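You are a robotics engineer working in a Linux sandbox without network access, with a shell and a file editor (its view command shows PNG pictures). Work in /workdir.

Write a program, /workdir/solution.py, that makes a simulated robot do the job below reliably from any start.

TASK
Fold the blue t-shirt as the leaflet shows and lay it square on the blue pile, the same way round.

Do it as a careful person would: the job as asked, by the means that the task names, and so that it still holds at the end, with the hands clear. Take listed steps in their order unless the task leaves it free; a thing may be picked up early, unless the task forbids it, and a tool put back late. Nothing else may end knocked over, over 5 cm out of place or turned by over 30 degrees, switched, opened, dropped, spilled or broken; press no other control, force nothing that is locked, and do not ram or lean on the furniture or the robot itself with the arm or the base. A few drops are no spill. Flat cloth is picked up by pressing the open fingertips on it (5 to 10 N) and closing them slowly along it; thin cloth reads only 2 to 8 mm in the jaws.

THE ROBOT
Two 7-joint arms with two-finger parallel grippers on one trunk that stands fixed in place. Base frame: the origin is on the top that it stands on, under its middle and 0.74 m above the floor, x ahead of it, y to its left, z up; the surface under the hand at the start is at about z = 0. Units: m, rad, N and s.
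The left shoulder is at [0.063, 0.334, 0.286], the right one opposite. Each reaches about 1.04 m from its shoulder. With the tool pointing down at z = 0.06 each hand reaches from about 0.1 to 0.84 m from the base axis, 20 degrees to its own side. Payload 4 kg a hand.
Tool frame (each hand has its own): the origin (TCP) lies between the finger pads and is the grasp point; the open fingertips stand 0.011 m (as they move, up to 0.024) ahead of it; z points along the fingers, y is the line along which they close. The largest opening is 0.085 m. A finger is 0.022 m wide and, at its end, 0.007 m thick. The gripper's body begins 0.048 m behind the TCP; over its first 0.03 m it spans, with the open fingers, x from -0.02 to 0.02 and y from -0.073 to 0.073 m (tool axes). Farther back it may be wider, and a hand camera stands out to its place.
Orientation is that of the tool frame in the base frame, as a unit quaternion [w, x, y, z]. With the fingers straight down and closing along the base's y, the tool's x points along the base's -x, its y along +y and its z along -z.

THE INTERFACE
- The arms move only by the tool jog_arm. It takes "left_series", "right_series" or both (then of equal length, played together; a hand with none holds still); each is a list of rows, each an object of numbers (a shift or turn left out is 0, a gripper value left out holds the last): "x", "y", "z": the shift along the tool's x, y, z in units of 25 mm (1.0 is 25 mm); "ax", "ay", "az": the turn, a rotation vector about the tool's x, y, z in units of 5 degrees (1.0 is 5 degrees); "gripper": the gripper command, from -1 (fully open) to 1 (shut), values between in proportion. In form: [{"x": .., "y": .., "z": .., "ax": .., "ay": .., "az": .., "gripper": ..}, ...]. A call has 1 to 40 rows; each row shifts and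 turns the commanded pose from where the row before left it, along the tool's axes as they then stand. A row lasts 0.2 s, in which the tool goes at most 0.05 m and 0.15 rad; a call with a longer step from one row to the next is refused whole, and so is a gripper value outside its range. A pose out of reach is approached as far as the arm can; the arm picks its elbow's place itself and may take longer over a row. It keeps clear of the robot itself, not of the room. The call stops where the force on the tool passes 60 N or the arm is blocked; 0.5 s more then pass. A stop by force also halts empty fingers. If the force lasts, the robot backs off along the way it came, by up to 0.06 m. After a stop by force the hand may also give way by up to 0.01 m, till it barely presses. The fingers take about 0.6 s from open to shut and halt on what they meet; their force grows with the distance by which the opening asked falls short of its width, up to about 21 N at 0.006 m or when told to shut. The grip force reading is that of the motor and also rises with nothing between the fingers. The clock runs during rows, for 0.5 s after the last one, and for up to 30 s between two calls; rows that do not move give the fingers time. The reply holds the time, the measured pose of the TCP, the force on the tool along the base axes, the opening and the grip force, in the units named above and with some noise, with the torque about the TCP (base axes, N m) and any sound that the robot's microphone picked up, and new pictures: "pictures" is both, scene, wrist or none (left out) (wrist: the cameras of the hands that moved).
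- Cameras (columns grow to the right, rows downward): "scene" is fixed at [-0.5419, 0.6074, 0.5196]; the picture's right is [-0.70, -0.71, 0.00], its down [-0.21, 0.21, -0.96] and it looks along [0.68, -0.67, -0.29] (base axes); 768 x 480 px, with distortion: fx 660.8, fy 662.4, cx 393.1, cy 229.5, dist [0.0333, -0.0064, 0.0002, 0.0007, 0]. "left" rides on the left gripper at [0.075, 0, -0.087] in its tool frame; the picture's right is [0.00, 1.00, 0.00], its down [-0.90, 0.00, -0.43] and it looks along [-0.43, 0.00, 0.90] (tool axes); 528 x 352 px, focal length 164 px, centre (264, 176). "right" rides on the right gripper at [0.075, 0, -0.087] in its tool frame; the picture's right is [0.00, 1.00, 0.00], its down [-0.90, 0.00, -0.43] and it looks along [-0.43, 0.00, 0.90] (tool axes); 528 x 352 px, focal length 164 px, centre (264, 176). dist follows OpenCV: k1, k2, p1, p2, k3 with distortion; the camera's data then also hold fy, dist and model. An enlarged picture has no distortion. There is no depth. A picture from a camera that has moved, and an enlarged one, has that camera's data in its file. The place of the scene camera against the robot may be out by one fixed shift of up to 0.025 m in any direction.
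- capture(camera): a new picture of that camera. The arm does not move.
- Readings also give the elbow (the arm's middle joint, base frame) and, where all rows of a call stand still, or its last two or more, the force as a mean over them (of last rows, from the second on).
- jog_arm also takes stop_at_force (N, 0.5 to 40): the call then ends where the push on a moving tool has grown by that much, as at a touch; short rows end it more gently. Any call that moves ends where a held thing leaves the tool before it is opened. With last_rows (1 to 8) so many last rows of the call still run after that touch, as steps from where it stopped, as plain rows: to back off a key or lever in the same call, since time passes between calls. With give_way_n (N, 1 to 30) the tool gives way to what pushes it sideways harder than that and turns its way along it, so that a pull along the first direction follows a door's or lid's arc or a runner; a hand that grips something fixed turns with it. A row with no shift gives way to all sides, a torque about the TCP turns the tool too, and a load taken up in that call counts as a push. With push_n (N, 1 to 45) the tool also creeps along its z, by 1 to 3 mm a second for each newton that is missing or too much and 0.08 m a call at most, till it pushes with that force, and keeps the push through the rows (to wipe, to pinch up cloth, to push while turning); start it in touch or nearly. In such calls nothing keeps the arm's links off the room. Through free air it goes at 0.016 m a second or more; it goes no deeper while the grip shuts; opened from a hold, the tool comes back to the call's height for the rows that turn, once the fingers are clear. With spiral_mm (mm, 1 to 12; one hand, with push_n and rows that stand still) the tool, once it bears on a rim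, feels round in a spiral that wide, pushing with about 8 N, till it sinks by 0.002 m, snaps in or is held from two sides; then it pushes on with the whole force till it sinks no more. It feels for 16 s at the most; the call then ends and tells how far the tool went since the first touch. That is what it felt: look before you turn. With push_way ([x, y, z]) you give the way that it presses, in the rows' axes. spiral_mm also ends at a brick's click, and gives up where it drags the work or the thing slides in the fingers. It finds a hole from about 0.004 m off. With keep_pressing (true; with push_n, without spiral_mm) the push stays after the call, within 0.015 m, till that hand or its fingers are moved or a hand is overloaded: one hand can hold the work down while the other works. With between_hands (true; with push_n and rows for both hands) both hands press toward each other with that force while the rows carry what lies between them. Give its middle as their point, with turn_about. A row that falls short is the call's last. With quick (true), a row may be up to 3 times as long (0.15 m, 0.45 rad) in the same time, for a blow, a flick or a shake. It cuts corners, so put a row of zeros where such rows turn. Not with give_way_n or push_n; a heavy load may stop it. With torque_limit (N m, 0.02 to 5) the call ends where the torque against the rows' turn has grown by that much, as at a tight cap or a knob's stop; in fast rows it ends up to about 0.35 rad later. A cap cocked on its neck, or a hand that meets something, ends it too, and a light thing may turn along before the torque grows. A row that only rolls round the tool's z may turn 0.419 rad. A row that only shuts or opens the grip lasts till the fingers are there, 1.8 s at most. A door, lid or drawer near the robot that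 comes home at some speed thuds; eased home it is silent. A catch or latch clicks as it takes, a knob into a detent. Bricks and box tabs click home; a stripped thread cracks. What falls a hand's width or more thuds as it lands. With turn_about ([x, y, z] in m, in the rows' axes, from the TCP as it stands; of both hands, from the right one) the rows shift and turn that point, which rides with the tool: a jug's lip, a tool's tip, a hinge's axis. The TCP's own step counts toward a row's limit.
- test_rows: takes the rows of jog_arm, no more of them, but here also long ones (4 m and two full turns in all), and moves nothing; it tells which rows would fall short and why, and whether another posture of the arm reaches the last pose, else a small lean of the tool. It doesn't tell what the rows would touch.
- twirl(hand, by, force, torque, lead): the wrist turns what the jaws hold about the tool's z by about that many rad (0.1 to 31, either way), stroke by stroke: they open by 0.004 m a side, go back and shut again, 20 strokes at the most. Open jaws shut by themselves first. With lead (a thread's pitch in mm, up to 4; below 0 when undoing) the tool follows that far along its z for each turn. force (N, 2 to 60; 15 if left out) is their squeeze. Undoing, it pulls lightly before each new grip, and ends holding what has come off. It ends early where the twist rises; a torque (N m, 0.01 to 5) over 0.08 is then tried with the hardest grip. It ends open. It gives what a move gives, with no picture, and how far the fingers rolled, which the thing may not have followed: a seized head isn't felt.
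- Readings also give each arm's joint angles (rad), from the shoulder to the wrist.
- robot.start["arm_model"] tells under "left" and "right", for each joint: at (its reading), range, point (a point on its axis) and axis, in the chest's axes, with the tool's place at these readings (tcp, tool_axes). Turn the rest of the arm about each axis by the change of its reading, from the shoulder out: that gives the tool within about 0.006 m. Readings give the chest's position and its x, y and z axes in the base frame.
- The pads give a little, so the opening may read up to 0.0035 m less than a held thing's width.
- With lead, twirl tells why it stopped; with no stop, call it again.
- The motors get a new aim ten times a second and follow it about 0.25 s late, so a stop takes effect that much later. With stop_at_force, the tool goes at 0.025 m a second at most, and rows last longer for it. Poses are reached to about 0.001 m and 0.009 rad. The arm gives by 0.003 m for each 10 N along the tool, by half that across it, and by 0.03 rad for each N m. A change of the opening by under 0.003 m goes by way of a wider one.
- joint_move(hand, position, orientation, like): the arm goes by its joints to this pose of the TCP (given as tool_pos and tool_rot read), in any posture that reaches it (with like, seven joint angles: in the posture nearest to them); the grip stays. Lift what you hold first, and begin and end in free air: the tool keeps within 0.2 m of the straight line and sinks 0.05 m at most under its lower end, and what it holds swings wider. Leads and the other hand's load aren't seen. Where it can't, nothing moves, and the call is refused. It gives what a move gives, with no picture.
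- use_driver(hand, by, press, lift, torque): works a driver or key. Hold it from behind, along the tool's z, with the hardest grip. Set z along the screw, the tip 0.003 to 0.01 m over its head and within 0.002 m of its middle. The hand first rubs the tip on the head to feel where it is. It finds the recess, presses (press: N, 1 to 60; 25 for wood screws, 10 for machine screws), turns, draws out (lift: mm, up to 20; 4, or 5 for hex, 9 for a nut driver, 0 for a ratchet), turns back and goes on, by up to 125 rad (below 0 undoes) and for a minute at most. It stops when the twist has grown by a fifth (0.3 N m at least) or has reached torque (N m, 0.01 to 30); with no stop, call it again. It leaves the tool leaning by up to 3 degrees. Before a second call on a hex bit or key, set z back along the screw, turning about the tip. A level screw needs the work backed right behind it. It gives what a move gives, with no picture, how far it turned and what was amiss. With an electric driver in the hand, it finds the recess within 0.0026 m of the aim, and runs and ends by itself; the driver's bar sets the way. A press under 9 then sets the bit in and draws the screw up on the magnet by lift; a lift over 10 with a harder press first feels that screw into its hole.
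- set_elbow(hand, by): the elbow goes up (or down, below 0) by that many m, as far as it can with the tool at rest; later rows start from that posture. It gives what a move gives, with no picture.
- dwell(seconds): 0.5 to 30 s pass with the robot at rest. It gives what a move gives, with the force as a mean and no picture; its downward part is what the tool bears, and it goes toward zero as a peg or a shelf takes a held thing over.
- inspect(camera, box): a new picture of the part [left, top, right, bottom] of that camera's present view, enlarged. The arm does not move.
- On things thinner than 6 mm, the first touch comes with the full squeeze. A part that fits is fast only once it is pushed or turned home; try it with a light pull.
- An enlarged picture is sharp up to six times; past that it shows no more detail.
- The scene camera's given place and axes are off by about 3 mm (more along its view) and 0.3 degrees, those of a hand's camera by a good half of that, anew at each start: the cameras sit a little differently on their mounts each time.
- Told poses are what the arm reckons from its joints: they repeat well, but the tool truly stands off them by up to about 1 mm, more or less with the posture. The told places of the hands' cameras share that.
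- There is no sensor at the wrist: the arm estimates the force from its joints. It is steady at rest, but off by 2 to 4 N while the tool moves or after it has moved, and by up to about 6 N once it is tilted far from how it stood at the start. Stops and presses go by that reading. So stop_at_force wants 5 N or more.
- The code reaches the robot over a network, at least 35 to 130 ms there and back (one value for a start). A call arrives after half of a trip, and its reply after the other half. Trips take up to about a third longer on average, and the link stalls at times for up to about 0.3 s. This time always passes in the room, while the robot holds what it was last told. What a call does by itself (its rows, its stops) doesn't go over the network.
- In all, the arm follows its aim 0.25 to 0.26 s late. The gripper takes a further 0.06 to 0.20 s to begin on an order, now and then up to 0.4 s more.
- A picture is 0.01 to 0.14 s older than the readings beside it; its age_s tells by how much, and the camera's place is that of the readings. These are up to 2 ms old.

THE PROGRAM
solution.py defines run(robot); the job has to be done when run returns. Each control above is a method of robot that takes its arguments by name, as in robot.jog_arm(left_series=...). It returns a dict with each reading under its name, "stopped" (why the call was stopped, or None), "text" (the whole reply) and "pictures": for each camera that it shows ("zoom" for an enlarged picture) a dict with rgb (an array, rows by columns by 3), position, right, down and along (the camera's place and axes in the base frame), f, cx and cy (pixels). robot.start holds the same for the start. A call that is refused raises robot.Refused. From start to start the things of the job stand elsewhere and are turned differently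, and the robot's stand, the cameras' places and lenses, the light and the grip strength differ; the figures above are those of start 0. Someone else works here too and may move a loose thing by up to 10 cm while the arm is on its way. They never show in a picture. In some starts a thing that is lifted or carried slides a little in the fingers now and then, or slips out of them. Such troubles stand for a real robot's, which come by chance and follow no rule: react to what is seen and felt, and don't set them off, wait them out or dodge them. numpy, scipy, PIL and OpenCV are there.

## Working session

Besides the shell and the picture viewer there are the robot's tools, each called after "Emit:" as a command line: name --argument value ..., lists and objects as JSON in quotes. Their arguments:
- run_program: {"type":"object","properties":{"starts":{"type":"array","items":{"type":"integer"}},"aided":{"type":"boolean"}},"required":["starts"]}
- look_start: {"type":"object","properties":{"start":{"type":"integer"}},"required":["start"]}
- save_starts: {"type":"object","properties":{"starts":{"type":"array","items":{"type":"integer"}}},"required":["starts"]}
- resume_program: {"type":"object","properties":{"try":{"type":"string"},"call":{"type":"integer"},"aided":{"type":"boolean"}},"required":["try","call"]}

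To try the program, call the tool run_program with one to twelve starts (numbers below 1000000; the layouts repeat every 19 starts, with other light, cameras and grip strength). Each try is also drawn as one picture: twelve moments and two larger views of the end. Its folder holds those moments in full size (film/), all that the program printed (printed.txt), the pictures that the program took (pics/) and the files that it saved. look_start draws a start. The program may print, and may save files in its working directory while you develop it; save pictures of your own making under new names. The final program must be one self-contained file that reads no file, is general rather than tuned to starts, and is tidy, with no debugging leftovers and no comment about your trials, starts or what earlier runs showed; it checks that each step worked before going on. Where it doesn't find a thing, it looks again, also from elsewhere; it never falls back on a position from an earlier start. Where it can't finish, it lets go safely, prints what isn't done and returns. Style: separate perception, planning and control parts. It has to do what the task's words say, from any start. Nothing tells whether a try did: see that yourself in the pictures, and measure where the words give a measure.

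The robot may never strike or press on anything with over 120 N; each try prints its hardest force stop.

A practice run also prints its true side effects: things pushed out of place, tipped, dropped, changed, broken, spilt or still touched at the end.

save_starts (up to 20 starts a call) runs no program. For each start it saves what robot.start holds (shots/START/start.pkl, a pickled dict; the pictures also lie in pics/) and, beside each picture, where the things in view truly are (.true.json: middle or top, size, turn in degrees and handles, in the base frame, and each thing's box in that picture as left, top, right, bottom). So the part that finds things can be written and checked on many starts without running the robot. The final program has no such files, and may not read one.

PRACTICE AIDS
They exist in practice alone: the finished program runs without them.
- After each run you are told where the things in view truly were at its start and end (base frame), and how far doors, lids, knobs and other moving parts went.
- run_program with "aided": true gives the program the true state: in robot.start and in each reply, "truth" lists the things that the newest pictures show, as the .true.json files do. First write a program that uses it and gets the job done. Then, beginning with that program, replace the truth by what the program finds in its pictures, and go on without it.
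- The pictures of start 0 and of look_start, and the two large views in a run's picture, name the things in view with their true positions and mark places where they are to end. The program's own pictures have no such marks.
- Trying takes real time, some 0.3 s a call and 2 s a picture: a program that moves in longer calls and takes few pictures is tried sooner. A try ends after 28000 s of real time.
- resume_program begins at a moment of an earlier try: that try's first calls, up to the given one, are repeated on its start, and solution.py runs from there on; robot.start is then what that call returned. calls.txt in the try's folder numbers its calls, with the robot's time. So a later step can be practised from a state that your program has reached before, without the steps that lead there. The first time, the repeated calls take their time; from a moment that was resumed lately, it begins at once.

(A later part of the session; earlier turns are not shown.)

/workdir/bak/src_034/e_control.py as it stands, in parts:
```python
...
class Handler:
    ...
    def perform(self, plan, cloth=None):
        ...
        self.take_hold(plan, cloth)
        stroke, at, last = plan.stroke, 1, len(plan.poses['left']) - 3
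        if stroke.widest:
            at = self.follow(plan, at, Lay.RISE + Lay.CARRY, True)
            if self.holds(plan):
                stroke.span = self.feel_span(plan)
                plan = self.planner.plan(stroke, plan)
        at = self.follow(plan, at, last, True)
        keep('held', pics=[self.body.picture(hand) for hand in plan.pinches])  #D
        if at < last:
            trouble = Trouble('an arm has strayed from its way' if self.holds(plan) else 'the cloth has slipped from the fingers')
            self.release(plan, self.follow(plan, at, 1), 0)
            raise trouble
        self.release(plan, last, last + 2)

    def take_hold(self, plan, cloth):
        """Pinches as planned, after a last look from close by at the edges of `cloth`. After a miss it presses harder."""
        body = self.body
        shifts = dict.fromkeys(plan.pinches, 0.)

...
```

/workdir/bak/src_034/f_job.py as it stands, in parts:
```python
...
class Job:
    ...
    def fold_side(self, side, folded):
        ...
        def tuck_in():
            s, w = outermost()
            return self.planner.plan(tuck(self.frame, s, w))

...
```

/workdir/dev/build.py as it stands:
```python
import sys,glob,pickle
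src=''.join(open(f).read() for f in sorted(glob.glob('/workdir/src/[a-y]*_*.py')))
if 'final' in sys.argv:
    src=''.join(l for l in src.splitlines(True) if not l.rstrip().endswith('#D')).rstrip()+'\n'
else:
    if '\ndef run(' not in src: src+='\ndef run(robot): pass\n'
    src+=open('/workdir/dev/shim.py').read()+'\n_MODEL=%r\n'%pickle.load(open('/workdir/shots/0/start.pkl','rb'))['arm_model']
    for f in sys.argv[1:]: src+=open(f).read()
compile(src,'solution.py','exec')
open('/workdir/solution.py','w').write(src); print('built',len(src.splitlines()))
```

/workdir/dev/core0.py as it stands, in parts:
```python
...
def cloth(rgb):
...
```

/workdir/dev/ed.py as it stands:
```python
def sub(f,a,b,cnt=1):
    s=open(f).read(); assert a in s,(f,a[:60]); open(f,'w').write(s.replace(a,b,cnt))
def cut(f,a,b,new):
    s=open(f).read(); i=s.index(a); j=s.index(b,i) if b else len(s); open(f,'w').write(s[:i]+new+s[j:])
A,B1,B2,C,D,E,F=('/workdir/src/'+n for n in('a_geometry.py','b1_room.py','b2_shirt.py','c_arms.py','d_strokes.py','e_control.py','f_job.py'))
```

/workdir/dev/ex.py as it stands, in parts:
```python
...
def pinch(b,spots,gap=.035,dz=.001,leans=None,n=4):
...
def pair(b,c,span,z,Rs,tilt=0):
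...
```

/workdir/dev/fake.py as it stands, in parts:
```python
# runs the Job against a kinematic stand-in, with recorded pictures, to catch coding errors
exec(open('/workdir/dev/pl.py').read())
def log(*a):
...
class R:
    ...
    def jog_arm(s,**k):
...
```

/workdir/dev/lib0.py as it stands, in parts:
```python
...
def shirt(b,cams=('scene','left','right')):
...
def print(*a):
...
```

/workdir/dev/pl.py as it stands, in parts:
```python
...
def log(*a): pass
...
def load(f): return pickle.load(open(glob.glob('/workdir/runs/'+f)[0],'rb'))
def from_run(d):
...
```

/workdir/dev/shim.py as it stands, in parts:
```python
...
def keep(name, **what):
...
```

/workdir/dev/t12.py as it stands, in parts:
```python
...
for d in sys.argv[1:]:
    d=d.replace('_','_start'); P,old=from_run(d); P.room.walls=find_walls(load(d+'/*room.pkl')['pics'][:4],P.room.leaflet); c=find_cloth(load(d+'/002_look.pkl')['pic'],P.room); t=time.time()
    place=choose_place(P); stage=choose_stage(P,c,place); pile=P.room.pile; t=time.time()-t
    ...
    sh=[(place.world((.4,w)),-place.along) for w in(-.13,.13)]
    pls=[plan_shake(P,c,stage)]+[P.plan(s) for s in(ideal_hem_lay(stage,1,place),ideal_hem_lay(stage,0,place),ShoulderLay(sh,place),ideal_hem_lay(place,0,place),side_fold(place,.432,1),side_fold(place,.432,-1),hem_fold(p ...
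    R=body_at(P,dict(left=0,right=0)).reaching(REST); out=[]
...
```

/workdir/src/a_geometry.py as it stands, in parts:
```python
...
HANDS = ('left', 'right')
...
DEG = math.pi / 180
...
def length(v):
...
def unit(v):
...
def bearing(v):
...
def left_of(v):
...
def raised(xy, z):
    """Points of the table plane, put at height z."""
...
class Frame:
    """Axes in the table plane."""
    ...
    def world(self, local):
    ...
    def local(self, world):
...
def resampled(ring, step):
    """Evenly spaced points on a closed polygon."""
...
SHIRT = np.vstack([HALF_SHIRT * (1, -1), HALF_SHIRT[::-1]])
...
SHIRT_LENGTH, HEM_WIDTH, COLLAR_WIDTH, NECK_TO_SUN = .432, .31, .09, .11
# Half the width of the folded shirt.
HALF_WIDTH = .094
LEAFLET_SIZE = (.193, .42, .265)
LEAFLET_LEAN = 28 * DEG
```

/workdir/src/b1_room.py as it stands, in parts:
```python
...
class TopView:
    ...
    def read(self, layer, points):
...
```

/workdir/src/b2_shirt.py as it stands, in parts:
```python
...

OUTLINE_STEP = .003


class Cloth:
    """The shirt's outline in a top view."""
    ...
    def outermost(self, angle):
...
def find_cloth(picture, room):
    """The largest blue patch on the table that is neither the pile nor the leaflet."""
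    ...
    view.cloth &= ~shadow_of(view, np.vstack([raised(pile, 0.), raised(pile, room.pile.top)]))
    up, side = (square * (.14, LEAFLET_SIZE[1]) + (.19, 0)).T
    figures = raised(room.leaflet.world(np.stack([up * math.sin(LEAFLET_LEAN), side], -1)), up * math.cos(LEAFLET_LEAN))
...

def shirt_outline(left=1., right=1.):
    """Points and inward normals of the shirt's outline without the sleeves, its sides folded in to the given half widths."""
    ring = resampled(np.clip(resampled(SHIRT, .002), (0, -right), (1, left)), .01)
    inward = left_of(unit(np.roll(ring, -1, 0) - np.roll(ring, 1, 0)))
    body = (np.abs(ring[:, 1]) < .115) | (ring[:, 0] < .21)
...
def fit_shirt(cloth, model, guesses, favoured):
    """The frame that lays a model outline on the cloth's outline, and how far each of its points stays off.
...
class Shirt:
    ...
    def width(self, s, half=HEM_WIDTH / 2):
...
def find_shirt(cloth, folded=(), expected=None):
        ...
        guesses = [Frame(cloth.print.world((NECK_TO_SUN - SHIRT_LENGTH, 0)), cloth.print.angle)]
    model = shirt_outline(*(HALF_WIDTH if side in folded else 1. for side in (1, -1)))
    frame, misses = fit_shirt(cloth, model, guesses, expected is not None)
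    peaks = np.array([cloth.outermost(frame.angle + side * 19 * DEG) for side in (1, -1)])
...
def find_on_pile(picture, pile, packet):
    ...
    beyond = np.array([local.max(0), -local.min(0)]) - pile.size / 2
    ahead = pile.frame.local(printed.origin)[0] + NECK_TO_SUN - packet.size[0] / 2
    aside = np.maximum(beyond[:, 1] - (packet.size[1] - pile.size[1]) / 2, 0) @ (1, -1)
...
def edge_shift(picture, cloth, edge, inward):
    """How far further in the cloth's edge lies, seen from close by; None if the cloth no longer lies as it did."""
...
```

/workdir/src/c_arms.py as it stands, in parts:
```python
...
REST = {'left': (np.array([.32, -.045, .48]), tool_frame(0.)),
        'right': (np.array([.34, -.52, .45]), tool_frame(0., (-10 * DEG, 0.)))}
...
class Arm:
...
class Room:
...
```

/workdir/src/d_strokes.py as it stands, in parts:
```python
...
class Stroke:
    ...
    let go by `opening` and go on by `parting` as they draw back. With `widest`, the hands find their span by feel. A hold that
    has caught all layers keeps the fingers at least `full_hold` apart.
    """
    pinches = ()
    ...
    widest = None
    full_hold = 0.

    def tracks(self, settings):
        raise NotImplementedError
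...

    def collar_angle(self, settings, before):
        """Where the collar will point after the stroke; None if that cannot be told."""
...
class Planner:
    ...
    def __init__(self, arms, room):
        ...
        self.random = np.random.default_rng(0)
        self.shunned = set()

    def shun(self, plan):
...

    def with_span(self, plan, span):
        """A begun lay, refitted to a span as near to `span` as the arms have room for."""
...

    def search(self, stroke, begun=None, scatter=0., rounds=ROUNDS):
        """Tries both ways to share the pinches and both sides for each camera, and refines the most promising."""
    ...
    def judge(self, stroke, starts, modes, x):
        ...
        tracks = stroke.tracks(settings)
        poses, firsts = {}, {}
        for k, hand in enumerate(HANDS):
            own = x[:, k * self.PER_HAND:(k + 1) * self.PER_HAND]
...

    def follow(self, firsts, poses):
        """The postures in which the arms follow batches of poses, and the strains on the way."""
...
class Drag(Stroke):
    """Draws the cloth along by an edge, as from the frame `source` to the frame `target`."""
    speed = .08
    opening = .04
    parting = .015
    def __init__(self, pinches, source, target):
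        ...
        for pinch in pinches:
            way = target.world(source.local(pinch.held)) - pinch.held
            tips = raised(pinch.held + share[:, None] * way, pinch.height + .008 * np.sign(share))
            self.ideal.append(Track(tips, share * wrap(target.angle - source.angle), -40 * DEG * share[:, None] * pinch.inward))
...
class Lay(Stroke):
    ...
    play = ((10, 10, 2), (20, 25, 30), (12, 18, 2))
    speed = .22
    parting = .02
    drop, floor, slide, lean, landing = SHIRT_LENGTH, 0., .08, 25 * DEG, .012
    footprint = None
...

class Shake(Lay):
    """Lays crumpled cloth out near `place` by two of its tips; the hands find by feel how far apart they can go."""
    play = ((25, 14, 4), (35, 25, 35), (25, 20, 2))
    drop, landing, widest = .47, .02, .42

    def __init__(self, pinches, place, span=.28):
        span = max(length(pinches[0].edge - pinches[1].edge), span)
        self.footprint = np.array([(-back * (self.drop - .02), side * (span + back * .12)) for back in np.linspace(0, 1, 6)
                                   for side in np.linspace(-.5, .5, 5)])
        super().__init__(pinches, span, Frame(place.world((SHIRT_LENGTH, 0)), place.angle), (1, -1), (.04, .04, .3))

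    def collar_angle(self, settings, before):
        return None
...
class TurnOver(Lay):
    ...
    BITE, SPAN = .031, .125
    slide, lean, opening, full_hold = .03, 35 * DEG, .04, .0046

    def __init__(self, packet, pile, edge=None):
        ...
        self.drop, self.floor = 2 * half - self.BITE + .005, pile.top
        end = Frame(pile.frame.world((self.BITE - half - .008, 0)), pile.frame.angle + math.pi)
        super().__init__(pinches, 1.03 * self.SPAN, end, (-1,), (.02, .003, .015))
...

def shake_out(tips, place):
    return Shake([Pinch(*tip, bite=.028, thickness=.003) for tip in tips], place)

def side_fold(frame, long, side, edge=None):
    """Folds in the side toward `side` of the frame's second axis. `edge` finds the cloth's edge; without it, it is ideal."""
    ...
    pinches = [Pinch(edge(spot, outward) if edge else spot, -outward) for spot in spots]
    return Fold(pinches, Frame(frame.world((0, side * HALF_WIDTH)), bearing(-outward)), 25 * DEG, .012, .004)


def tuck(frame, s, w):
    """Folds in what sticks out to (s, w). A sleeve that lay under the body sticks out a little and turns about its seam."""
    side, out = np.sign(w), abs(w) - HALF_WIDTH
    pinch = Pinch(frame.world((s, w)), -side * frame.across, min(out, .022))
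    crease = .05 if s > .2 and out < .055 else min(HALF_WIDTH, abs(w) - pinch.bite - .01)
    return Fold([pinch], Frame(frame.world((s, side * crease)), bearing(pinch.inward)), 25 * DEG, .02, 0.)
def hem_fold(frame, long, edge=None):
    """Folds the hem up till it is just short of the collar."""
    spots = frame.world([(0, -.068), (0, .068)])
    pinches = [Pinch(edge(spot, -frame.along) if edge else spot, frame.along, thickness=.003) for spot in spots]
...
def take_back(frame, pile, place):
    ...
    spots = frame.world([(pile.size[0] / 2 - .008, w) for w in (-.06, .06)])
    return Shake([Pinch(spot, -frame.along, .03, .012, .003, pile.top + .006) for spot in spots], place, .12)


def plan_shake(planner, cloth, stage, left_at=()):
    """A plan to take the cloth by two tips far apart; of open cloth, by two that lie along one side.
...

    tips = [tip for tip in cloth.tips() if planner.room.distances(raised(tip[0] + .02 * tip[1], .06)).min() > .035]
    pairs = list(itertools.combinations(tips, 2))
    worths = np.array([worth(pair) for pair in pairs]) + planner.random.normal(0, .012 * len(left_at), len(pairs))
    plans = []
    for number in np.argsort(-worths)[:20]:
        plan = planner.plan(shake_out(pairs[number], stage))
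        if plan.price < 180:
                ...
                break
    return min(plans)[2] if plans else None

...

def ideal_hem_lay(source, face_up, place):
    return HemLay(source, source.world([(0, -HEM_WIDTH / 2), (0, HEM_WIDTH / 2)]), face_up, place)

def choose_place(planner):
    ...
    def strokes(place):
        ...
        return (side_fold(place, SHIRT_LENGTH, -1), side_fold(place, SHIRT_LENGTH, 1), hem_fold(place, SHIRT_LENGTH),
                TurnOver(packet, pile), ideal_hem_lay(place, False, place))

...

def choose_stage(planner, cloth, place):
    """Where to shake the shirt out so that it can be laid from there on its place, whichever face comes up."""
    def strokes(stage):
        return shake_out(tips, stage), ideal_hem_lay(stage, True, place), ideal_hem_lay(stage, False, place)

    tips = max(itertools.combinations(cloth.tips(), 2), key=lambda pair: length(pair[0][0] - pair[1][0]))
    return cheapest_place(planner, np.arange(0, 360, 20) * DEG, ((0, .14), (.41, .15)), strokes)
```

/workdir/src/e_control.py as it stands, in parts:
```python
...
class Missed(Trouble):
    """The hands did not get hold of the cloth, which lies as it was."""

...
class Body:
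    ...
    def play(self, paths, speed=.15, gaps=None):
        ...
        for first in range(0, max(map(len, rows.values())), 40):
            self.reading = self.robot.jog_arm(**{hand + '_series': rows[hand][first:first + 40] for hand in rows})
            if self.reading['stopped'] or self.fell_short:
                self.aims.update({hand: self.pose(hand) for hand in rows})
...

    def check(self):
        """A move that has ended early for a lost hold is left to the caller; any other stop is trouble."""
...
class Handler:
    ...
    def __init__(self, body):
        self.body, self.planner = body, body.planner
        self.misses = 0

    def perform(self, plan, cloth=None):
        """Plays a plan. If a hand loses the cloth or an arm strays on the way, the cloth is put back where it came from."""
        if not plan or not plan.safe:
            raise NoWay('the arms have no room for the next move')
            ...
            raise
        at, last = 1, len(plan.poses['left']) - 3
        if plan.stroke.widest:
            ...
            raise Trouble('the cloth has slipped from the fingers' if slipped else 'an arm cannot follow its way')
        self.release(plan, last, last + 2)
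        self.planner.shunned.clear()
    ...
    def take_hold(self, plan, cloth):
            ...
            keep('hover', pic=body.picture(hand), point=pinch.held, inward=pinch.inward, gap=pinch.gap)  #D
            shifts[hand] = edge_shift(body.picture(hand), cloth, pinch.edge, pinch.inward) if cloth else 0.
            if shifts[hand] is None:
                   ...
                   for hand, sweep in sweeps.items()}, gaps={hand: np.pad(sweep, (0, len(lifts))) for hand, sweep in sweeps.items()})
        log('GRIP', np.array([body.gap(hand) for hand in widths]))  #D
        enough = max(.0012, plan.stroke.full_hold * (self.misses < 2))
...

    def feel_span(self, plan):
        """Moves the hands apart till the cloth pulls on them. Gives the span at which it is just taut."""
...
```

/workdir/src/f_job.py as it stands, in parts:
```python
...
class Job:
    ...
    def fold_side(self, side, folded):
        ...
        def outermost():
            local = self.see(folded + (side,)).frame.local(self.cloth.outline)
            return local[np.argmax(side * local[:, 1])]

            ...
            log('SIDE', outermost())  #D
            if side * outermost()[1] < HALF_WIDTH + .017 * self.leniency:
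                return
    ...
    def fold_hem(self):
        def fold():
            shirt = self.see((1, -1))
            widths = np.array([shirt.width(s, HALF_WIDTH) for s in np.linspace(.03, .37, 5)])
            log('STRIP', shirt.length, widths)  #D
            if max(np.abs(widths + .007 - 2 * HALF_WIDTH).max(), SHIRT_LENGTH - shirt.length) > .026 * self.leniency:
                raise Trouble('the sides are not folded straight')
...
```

View /workdir/pics/m.png

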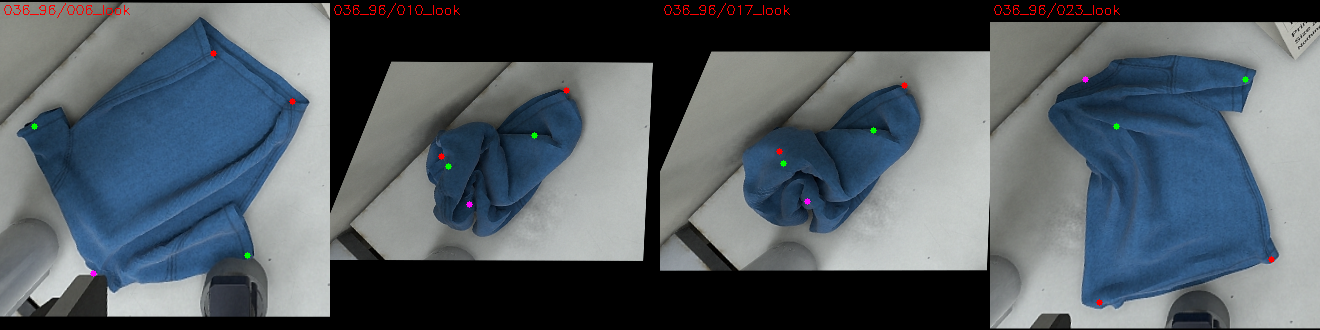

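```bash
cd /workdir && cat > dev/tm2.py <<'E'
import re,glob,sys,numpy as np
for b in sys.argv[1:]:
  D=[]
  for f in glob.glob('/workdir/runs/%s_*/log.txt'%b):
    pt=pr=0; L=open(f).read().splitlines(); s=''
    for i,l in enumerate(L[:-1]):
        m=re.match(r'\[(\d+) t(\d+) r(\d+)\]\s+(\S+)\s*(\S*)',l)
        if not m: continue
        t,r=int(m[2]),int(m[3])
        if m[5] in('jog','joi'): D.append(('joi' if m[5]=='joi' else L[i+1].split()[3] if 'GRIP' in L[i+1] or 'pull' in L[i+1] else 'dev' if 'dev' in L[i-1] else 'other',r-pr,t-pt))
        pt,pr=t,r
  print(b,*['%s n%d r%d s%d;'%(k,len(a),*a.sum(0)) for k in sorted(set(d[0] for d in D)) for a in [np.array([d[1:] for d in D if d[0]==k])]])
E
python dev/tm2.py 030 032 035 036; cat > /tmp/e.py <<'E'
exec(open('/workdir/dev/ed.py').read())
cut(D,"class Shake(Lay):","    def collar_angle",'''class Shake(Lay):
    """Lays crumpled cloth out near `place` by two of its tips; the hands find by feel how far apart they can go."""
    play = ((25, 14, 4), (35, 25, 35), (25, 20, 2))
    drop, landing, widest = .44, .02, .42

    def __init__(self, pinches, place, ways=(1, -1), span=.28):
        span = max(length(pinches[0].edge - pinches[1].edge), span)
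        self.footprint = np.array([(-back * self.drop, side * (span + back * .12)) for back in np.linspace(0, 1, 6)
                                   for side in np.linspace(-.5, .5, 5)])
        super().__init__(pinches, span, Frame(place.world((SHIRT_LENGTH, 0)), place.angle), ways, (.04, .04, .3))

''')
cut(D,"def shake_out(","def side_fold(",'''def shake_out(cloth, tips, place, face_down=True):
    """Lays the cloth out by two tips. For it to come `face_down`, what is on top stays on top unless it shows the print."""
    bulk = np.sign(Frame(tips[0][0], bearing(tips[1][0] - tips[0][0])).local(cloth.middle)[1])
    ways = [bulk if cloth.sun_showing > .1 else -bulk] if face_down else (1, -1)
    return Shake([Pinch(*tip, bite=.028, thickness=.003) for tip in tips], place, ways)


''')
sub(D,"for spot in spots], place, .12)","for spot in spots], place, span=.12)")
sub(D,"shake_out(pairs[number], stage)","shake_out(cloth, pairs[number], stage)")
E
python /tmp/e.py; cat > dev/t17.py <<'E'
exec(open('/workdir/dev/pl.py').read())
for d in sys.argv[1:]:
    d=d.replace('_','_start'); P,place=from_run(d); c=find_cloth(load(d+'/002_look.pkl')['pic'],P.room)
    tips=max(itertools.combinations([t for t in c.tips() if P.room.distances(raised(t[0]+.02*t[1],.06)).min()>.035],2),key=lambda p:length(p[0][0]-p[1][0])); out=[]
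    for a in range(0,360,30):
        st,pr=roomiest_place(P.room,a*DEG,((0,.14),(.41,.15)))
        ps=[P.search(s,rounds=P.ROUGH_ROUNDS) for s in(shake_out(c,tips,st),ideal_hem_lay(st,False,place))]
        out.append('%d:%d+%d+%d'%(a,pr,ps[0].price,ps[1].price))
    print(int(d[9:])%19,'place',int(place.angle/DEG)%360,' '.join(out),flush=True)
E
export OMP_NUM_THREADS=1; python dev/t17.py 036_96 036_99 036_100 > /tmp/o1 & python dev/t17.py 036_104 036_109 036_113; wait; cat /tmp/o1
```

```text
030 dev n289 r14638 s992; joi n606 r5503 s3479; other n629 r11350 s1090; pull n135 r1836 s119;
032 dev n334 r16454 s1143; joi n677 r6549 s4427; other n708 r14016 s1303; pull n171 r2058 s144;
035 GRIP n2 r373 s13; dev n4 r273 s10; joi n8 r115 s71; other n10 r163 s12;
036 GRIP n94 r16465 s546; dev n279 r21510 s949; joi n659 r7273 s4408; other n453 r7194 s635; pull n156 r2663 s141;
9 place 251 0:71+118+394 30:63+557+183 60:27+40+2448 90:32+125+1905 120:6+37+518 150:34+391+77 180:62+348+332 210:51+396+72 240:19+158+93 270:35+45+54 300:7+29+65 330:55+31+69
14 place 241 0:45+124+109 30:49+39+617 60:11+28+1984 90:30+95+2176 120:8+45+143 150:39+66+93 180:55+68+65 210:47+147+591 240:10+296+45 270:29+47+76 300:19+45+45 330:52+77+57
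18 place 275 0:20+76+60 30:27+18+44 60:10+34+103 90:13+9+2336 120:6+40+1410 150:4+33+1053 180:24+53+1626 210:24+1756+368 240:10+277+39 270:18+15+6 300:7+14+10 330:4+65+13
1 place 252 0:33+70+106 30:47+36+608 60:11+29+749 90:29+42+1730 120:23+24+59 150:36+28+416 180:48+66+61 210:47+81+539 240:12+299+103 270:28+2220+57 300:19+63+103 330:40+99+74
4 place 247 0:32+79+48 30:42+22+1511 60:10+20+370 90:30+48+872 120:11+44+133 150:19+44+77 180:48+67+746 210:39+2016+442 240:10+306+40 270:29+63+49 300:14+57+84 330:26+94+43
5 place 286 0:22+72+47 30:33+21+1440 60:10+20+644 90:25+17+2258 120:13+8+1394 150:10+52+1253 180:28+57+1571 210:31+2612+455 240:11+275+53 270:27+68+17 300:10+65+43 330:10+36+16
```

```bash
cd /workdir && python dev/v.py -c pile -z .075 -r .17 -n 5 -p 380 -k 1 runs/036_start95/026_final.pkl runs/036_start98/029_final.pkl runs/036_start239/032_final.pkl runs/036_start99/037_final.pkl runs/036_start113/034_final.pkl; cat > dev/t18.py <<'E'
exec(open('/workdir/dev/pl.py').read())
for f in sys.argv[1:]:
    T=pickle.load(open(f,'rb'))['truth']; t,p=T['blue t-shirt'],T['folded blue t-shirt']; F=Frame(np.array(p['centre'][:2]),(p['yaw']+90)*DEG)
    print(f[14:-10],(F.local(t['corners'])*1000).round().astype(int).tolist(),'hem',(F.local(t['own_corners'][:2])*1000).round().astype(int).tolist(),'neck',(F.local(t['neck'])*1000).round(),t['top_z'],t['lies_open'])
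E
python dev/t18.py runs/036_start95/026_final.pkl runs/036_start98/029_final.pkl runs/036_start239/032_final.pkl runs/036_start99/037_final.pkl runs/036_start113/034_final.pkl
```

```text
95/026 [[-101, -88], [111, -93], [100, 88], [-99, 82]] hem [[71, 97], [93, -61]] neck [117.  -5.] 0.101 0.3
98/029 [[126, -91], [116, 92], [-86, 76], [-76, -76]] hem [[102, 87], [119, -86]] neck [121.  12.] 0.095 0.29
239/032 [[115, -85], [103, 100], [-94, 90], [-94, -77]] hem [[82, 102], [108, -50]] neck [120.  16.] 0.103 0.29
99/037 [[112, -98], [72, 113], [-98, 83], [-100, -102]] hem [[78, 106], [92, -69]] neck [116. -11.] 0.094 0.32
113/034 [[-96, -99], [90, -112], [94, 99], [-102, 83]] hem [[78, 76], [96, -93]] neck [118.   4.] 0.097 0.3
```

View /workdir/pics/m.png

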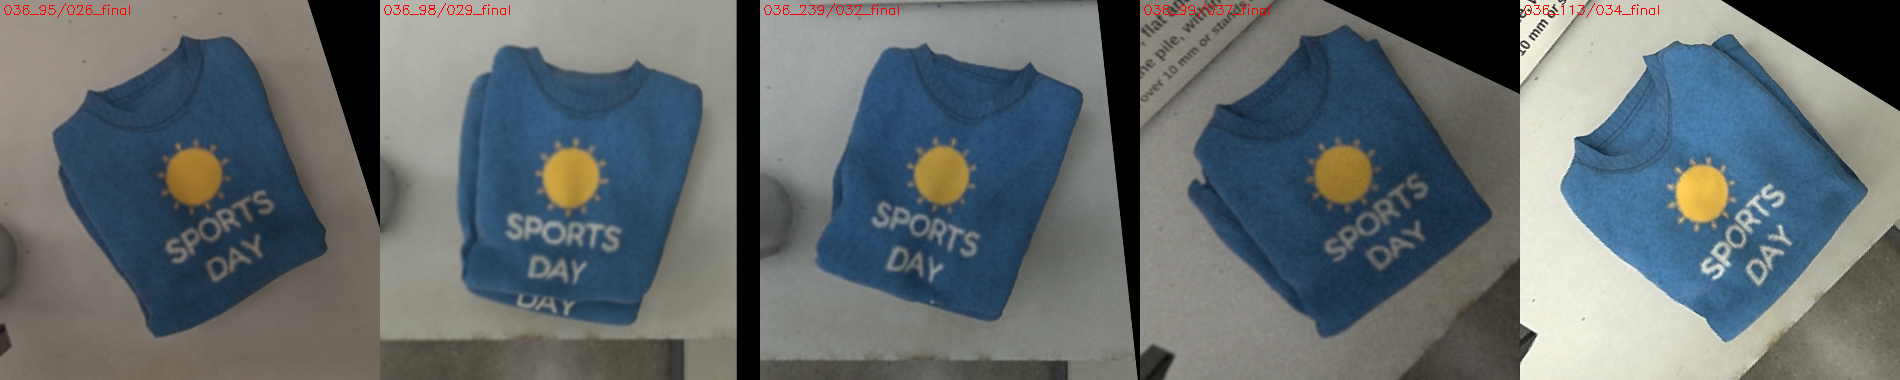

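```bash
cd /workdir && cat > /tmp/e.py <<'E'
exec(open('/workdir/dev/ed.py').read())
cut(A,"# Half the width of the folded shirt.","LEAFLET_SIZE","")
sub(A,"LEAFLET_LEAN = 28 * DEG\n",'''LEAFLET_LEAN = 28 * DEG


def half_width(s):
    """Where the sides are folded. The strip tapers toward the hem, so that the hem half lies hidden in the folded shirt."""
    return .084 + .043 * s
''')
cut(B2,"def shirt_outline(","    inward = left_of(unit(np.roll(ring, -1",'''def shirt_outline(folded):
    """Points and inward normals of the shirt's outline without the sleeves, with the sides `folded` folded in."""
    s, w = resampled(SHIRT, .002).T
    for side in folded:
        w = side * np.minimum(side * w, half_width(s))
    ring = resampled(np.stack([s, w], -1), .01)
''')
sub(B2,"    model = shirt_outline(*(HALF_WIDTH if side in folded else 1. for side in (1, -1)))\n","")
sub(B2,"fit_shirt(cloth, model, guesses, expected","fit_shirt(cloth, shirt_outline(folded), guesses, expected")
sub(B2,"ahead = pile.frame.local(printed.origin)[0] + NECK_TO_SUN - packet.size[0] / 2","ahead = pile.frame.local(printed.origin)[0] + NECK_TO_SUN - (packet.size[0] - CREASE_TUCK) / 2")
sub(B2,"OUTLINE_STEP = .003\n","OUTLINE_STEP = .003\n# How much shorter the folded shirt is for having been pinched at its crease.\nCREASE_TUCK = .012\n")
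cut(D,"    return Fold(pinches, Frame(frame.world((0, side * HALF_WIDTH))","\n\ndef tuck",'''    low, high = frame.world([(s, side * half_width(s)) for s in (0, long)])
    return Fold(pinches, Frame(low, bearing(-side * left_of(high - low))), 25 * DEG, .012, .004)
''')
sub(D,"abs(w) - HALF_WIDTH","abs(w) - half_width(s)"); sub(D,"min(HALF_WIDTH, abs(w)","min(half_width(s), abs(w)")
sub(D,"[(0, -.068), (0, .068)]","[(0, -.064), (0, .064)]")
sub(D,"pile.frame.world((self.BITE - half - .008, 0))","pile.frame.world((self.BITE - half - .014, 0))")
sub(D,"            way = target.world(source.local(pinch.held)) - pinch.held\n","            way = target.world(source.local(pinch.held)) - pinch.held - self.SLACK * pinch.inward\n")
sub(D,'''to the frame `target`."""
    speed = .08''','''to the frame `target`."""
    SLACK = .006
    speed = .08''')
# refit from the true postures
cut(D,"    def with_span(self","    def search(",'''    def refit(self, plan, at, postures):
        """A begun plan, fitted anew from its pose numbered `at` on, where the arms truly stand in `postures`."""
        self.reached = at, postures
        fresh = self.search(plan.stroke, plan)
        self.reached = None
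        for hand in HANDS:
            fresh.poses[hand][:at], fresh.postures[hand][:at] = plan.poses[hand][:at], plan.postures[hand][:at]
        return fresh

''')
sub(D,"        self.shunned = set()\n","        self.shunned, self.reached = set(), None\n")
cut(D,"        poses, firsts = {}, {}\n","    def follow(self, firsts",'''        poses, firsts, leaps = {}, {}, []
        at, reached = self.reached or (-1, None)
        for k, (hand, arm) in enumerate(self.arms.items()):
            own = x[:, k * self.PER_HAND:(k + 1) * self.PER_HAND]
            idle, role = np.divmod(modes[:, 0] ^ k, len(tracks))
            position, rotation = poses[hand] = self.hand_poses(stroke, tracks, role, modes[:, 1 + k], own[:, 1:])
            position[idle > 0], rotation[idle > 0] = REST[hand]
            if reached:
                place, axes = arm.pose(reached[hand])
                leaps += [(position[:, at] - place) / .05, (rotation[:, at] - axes).reshape(len(x), -1) / .25]
                position[:, :at + 1], rotation[:, :at + 1] = place, axes
                firsts[hand] = np.tile(reached[hand], (len(x), 1))
            else:
                firsts[hand] = arm.posture(position[:, 0], rotation[:, 0], .6 * own[:, 0])
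        postures, strains = self.follow(firsts, poses)
        strains = strains[..., at + 1:]
        crossed = np.maximum(poses['right'][0][:, [0, -1], 1] - poses['left'][0][:, [0, -1], 1], 0) / .1
        residuals = np.hstack([x, self.stiffness * strains.reshape(len(x), -1), crossed, *leaps,
                               stroke.faults(settings, tracks, self.room)])
        return residuals, strains, settings, poses, postures

''')
sub(D,"""    has caught all layers keeps the fingers at least `full_hold` apart.
""","""    has caught all layers keeps the fingers at least `full_hold` apart. A `rough` stroke is worth finishing with one hand.
""")
sub(D,"    full_hold = 0.\n","    full_hold = 0.\n    rough = False\n")
sub(D,"    speed = .22\n    parting = .02\n","    speed, parting, rough = .25, .02, True\n")
sub(D,"slide, lean, opening, full_hold = .03, 35 * DEG, .04, .0046","speed, slide, lean, opening, full_hold, rough = .22, .03, 35 * DEG, .04, .0046, False")
cut(D,"        plan = planner.plan(shake_out(cloth, pairs[number], stage))","    return min(plans)[2]",'''        plan = planner.plan(shake_out(cloth, pairs[number], stage))
        price = plan.price
        if price > 150:
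            plan = planner.plan(shake_out(cloth, pairs[number], stage, face_down=False))
            price = plan.price + 120
        if plan.price < 180:
            plans.append((price - 2000 * worths[number], number, plan))
            if price < 80 or len(plans) > 3:
                break
''')
cut(D,"def choose_stage(",None,'''def choose_stage(planner, cloth, place):
    """Where to shake the shirt out so that it can be laid from there on its place."""
    def strokes(stage):
        return shake_out(cloth, tips, stage), ideal_hem_lay(stage, place)

    tips = max(tip_pairs(cloth, planner.room), key=lambda pair: length(pair[0][0] - pair[1][0]), default=None)
    return cheapest_place(planner, np.arange(0, 360, 20) * DEG, ((0, .14), (.41, .15)), strokes) if tips else place


''')
sub(D,'''    tips = [tip for tip in cloth.tips() if planner.room.distances(raised(tip[0] + .02 * tip[1], .06)).min() > .035]
    pairs = list(itertools.combinations(tips, 2))
''','''    pairs = tip_pairs(cloth, planner.room)
''')
sub(D,"def plan_shake(",'''def tip_pairs(cloth, room):
    tips = [tip for tip in cloth.tips() if room.distances(raised(tip[0] + .02 * tip[1], .06)).min() > .035]
    return list(itertools.combinations(tips, 2))


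def plan_shake(''')
sub(D,"def ideal_hem_lay(source, face_up, place):","def ideal_hem_lay(source, place):"); sub(D,"(0, HEM_WIDTH / 2)]), face_up, place)","(0, HEM_WIDTH / 2)]), False, place)")
sub(D,"ideal_hem_lay(place, False, place)","ideal_hem_lay(place, place)")
# control
cut(E,"    def perform(self","        if not plan or",'''    def perform(self, plan, cloth=None):
        """Plays a plan and gives it as it was played. Where it cannot be finished, the cloth goes back the way it came."""
''')
cut(E,"        at, last = 1, len(plan.poses","        self.release(plan, last, last + 2)",'''        stroke, at, last = plan.stroke, 1, len(plan.poses['left']) - 3
        if stroke.widest:
            at = self.follow(plan, at, Lay.RISE + Lay.CARRY)
            if at == Lay.RISE + Lay.CARRY:
                plan = self.stretch(plan, at)
        at = self.follow(plan, at, last, not stroke.rough)
        if at < last and (stroke.rough or self.holds(plan)):
            plan = self.planner.refit(plan, at, self.body.postures())
            log('REFIT', at, round(plan.price))  #D
            at = self.follow(plan, at, last, not stroke.rough) if plan.safe else at
        keep('held', pics=[self.body.picture(hand) for hand in plan.pinches])  #D
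        if at < last:
            slipped = not self.holds(plan)
            if not slipped:
                self.planner.shun(plan)
            self.release(plan, self.follow(plan, at, 1), 0)
            raise Missed('the cloth has slipped from the fingers' if slipped else 'an arm cannot follow its way')
''')
sub(E,'"""The hands did not get hold of the cloth, which lies as it was."""','"""The hands did not get hold of the cloth, or had to put it back."""')
sub(E,"    def feel_span(self",'''    def stretch(self, plan, at):
        """The plan with the hands as far apart as the hanging cloth and the room allow."""
        span = self.feel_span(plan)
        for plan.stroke.span in np.unique(np.linspace(span, min(span, plan.stroke.span), 4))[::-1]:
            fresh = self.planner.refit(plan, at, self.body.postures())
            if fresh.price < plan.price + 40:
                break
        return fresh

    def feel_span(self''')
cut(E,"            shifts[hand] = edge_shift(","        log('GRIP'",'''            shift = edge_shift(body.picture(hand), cloth, pinch.edge, pinch.inward) if cloth else 0.
            if shift is None and not self.looked_again:
                self.looked_again = True
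                raise Missed('the shirt has moved')
            shifts[hand] = shift or 0.
        self.looked_again = False
        come_down(.03, .012, .004, 0)
        count = int((min(widths.values()) - .007) / .0034)
        sweeps = {hand: np.linspace(width, .007, count + 1)[1:] for hand, width in widths.items()}
        body.play({hand: [pose(hand, 0, gap) for gap in sweep] for hand, sweep in sweeps.items()}, gaps=sweeps)
        lifts = .0003, .0006, .001, .004, .014
        body.play({hand: [pose(hand, lift, .007) for lift in lifts] for hand in widths},
                  gaps=dict.fromkeys(widths, [0.] * len(lifts)))
''')
sub(E,"        self.misses = 0\n\n","        self.misses, self.looked_again = 0, False\n\n")
sub(E,'''            self.reading = self.robot.jog_arm(**{hand + '_series': rows[hand][first:first + 40] for hand in rows})
''','''            self.jog({hand: rows[hand][first:first + 40] for hand in rows})
''')
sub(E,"    def check(self):",'''    def jog(self, rows):
        try:
            self.reading = self.robot.jog_arm(**{hand + '_series': series for hand, series in rows.items()})
        except self.robot.Refused as refusal:
            self.reading = self.robot.dwell(seconds=.5)
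            self.aims = {hand: self.pose(hand) for hand in HANDS}
            self.gaps = {hand: self.gap(hand) for hand in HANDS}
            raise Trouble(str(refusal)) from refusal

    def check(self):''')
# job
sub(F,"return local[np.argmax(side * local[:, 1])]","return local[np.argmax(side * local[:, 1] - half_width(np.maximum(local[:, 0], .15)))]")
sub(F,'''            if side * outermost()[1] < HALF_WIDTH + .017 * self.leniency:''','''            s, w = outermost()
            if side * w < half_width(max(s, .15)) + .015 * self.leniency:''')
sub(F,'''            widths = np.array([shirt.width(s, HALF_WIDTH) for s in np.linspace(.03, .37, 5)])
            log('STRIP', shirt.length, widths)  #D
            if max(np.abs(widths + .007 - 2 * HALF_WIDTH).max(), SHIRT_LENGTH - shirt.length) > .026 * self.leniency:''',
'''            surplus = np.array([shirt.width(s, half_width(s)) - 2 * half_width(s) for s in np.linspace(.03, .37, 5)])
            log('STRIP', shirt.length, surplus)  #D
            if max(np.abs(surplus + .008).max(), SHIRT_LENGTH - shirt.length) > .028 * self.leniency:''')
sub('/workdir/dev/t12.py',"ideal_hem_lay(stage,1,place),ideal_hem_lay(stage,0,place)","HemLay(stage,stage.world([(0,-.155),(0,.155)]),1,place),ideal_hem_lay(stage,place)")
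sub('/workdir/dev/t12.py',"ideal_hem_lay(place,0,place)","ideal_hem_lay(place,place)")
E
python /tmp/e.py && grep -n HALF_WIDTH src/*; python dev/build.py; export OMP_NUM_THREADS=1; (python dev/fake.py 036_start95 2>&1 | grep -v GRIP | cut -c1-90 | tr '\n' ';' > /tmp/o1; python dev/t12.py 036_99 >> /tmp/o1) & python dev/t12.py 036_96 036_104; wait; cat /tmp/o1
```

```text
built 1991
1 52s 253 253 120 sh21/4 up41/3 dn48/20 sho16/19 hem44/6 s16/16 s25/4 hf20/8 TO4/1 [-0.     0.029  0.115  0.611]
9 49s 251 251 300 sh22/12 up50/22 dn42/2 sho13/4 hem45/28 s15/8 s29/8 hf33/19 TO12/7 [-0.     0.029  0.182  0.638]
SHIRT   area 0.034 0.197 -102 [20.9, 0.3, 4.0, 0.1, -17.0, 19.7];PLAN Shake cost 4.7 strain 0.02;SHIRT hem  area 0.120 0.147 165 [4.5, 2.3, 0.2, 0.1, -0.1, 3.3];PLAN HemLay cost 29.9 strain 0.65;SHIRT hem  area 0.137 0.01 0 [0.5, 0.0, -0.1, 0.1, 0.5, 0.2];PLAN Fold cost 6.8 strain 0.15;SIDE [0.067, 0.083];PLAN Fold cost 9.0 strain 0.16;SIDE [0.149, -0.097];STRIP 0.434 [0.011, 0.005, -0.01, -0.021, -0.027];PLAN Fold cost 8.7 strain 0.04;PILE [0.0, 0.0] 0.0 [0.216, 0.178];PACKET [0.226, 0.196] unfilled 0.093;PLAN TurnOver cost 20.5 strain 0.08;TROUBLE Trouble: it does not lie square;PLAN Shake cost 21.2 strain 0.16;Traceback (most recent call last):;  File "/workdir/dev/fake.py", line 36, in <module>;    job.do(); job.over_pile=lambda:load('028_start53/007_final.pkl')['pics'][0]; job.take_;    ~~~~~~^^;  File "<string>", line 1909, in do;  File "<string>", line 1892, in fold;  File "/workdir/dev/fake.py", line 30, in look;    def look(): job.body.rest(); job.cloth=find_cloth(pickle.load(open(next(looks),'rb'))[;                                                                       ~~~~^^^^^^^;StopIteration;4 48s 247 247 160 sh37/34 up39/22 dn37/15 sho12/4 hem33/9 s12/2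 s24/3 hf26/18 TO8/3 [-0.     0.029 -0.332  0.611]
```

```bash
cd /workdir && cp -r src bak/src_037 && wc -l src/*.py solution.py && cat dev/shim.py
```

```text
   125 src/a_geometry.py
   185 src/b1_room.py
   197 src/b2_shirt.py
   255 src/c_arms.py
   588 src/d_strokes.py
   321 src/e_control.py
   263 src/f_job.py
  1991 solution.py
  3925 total


# ---- dev shim ----
import os as _os, pickle as _pickle, time as _time, traceback as _tb
_T0 = _time.time()
_S = dict(n=0, calls=0, truth={}, clock=0)
try: START = int(_os.getcwd().split('start')[-1].split('_')[0])
except Exception: START = 0
K = START // 19
CAP = 5300
def _fmt(x):
    if isinstance(x, (np.ndarray, float, np.floating)): return str(np.round(np.asarray(x, float), 3).tolist())
    return str(x)
def log(*a):
    with open('log.txt', 'a') as f: f.write('[%d t%.0f r%.0f] ' % (_S['calls'], _S['clock'], _time.time() - _T0) + ' '.join(map(_fmt, a)) + '\n')
def keep(name, **what):
    _S['n'] += 1
    what['truth'] = dict(_S['truth'])
    _pickle.dump(what, open('%03d_%s.pkl' % (_S['n'], name), 'wb'))
    t = _S['truth'].get('blue t-shirt')
    log('KEEP', _S['n'], name, *(('open', t.get('lies_open'), 'top', t['top_z']) if t else ()))
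class _Robot:
    def __init__(s, r):
        s.r = r; s.Refused = r.Refused; s.start = dict(r.start); s.resumed = 'arm_model' not in s.start or len(s.start.get('pictures') or {}) < 3
        if 'left_tool_pos' not in s.start: s.start.update(r.dwell(seconds=.5)); _S['calls'] += 1
        if s.resumed:
            s.start['arm_model'] = _MODEL
            s.start['pictures'] = {h: r.capture(camera=h)['pictures'][h] for h in HANDS}; _S['calls'] += 2
        s.see(s.start)
    def see(s, rep):
        for t in rep.get('truth') or []:
            if t['name'].startswith('folded') and t['centre'][2] < .045: continue
            _S['truth'][t['name']] = t
        _S['clock'] = rep.get('clock', _S['clock'])
    def __getattr__(s, name):
        def call(**k):
            if _time.time() - _T0 > CAP: raise TimeoutError('dev cap')
            _S['calls'] += 1
            try: rep = getattr(s.r, name)(**k)
            except s.Refused as e:
                _S['calls'] -= 1; log('REFUSED', name, e); raise
            s.see(rep)
            if 'left_tool_pos' in rep and name not in ('capture', 'inspect'):
                log('  .', name[:3], *['%s %s F%s g%.1f' % (h[0], np.round(rep[h + '_tool_pos'], 3).tolist(), np.round(rep[h + '_wrist_force']).astype(int).tolist(), rep[h + '_finger_gap'] * 1000) for h in HANDS])
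                open('q.txt', 'a').write(repr((_S['calls'], [rep[h + '_joint angles'] for h in HANDS])) + '\n')
                for line in rep.get('text', '').split('\n'):
                    if not line.startswith(('clock', 'left_', 'right_', 'chest', 'left joints', 'right joints', 'head pan')): log('   |', line)
            return rep
        return call
_run = run
def run(robot):
    robot = _Robot(robot)
    try: (experiment if 'experiment' in globals() else _run)(robot)
    except Exception: log('CRASH', ' ~ '.join(l.strip() for l in _tb.format_exc().splitlines() if '^^' not in l)[-450:])
    log('END')
```

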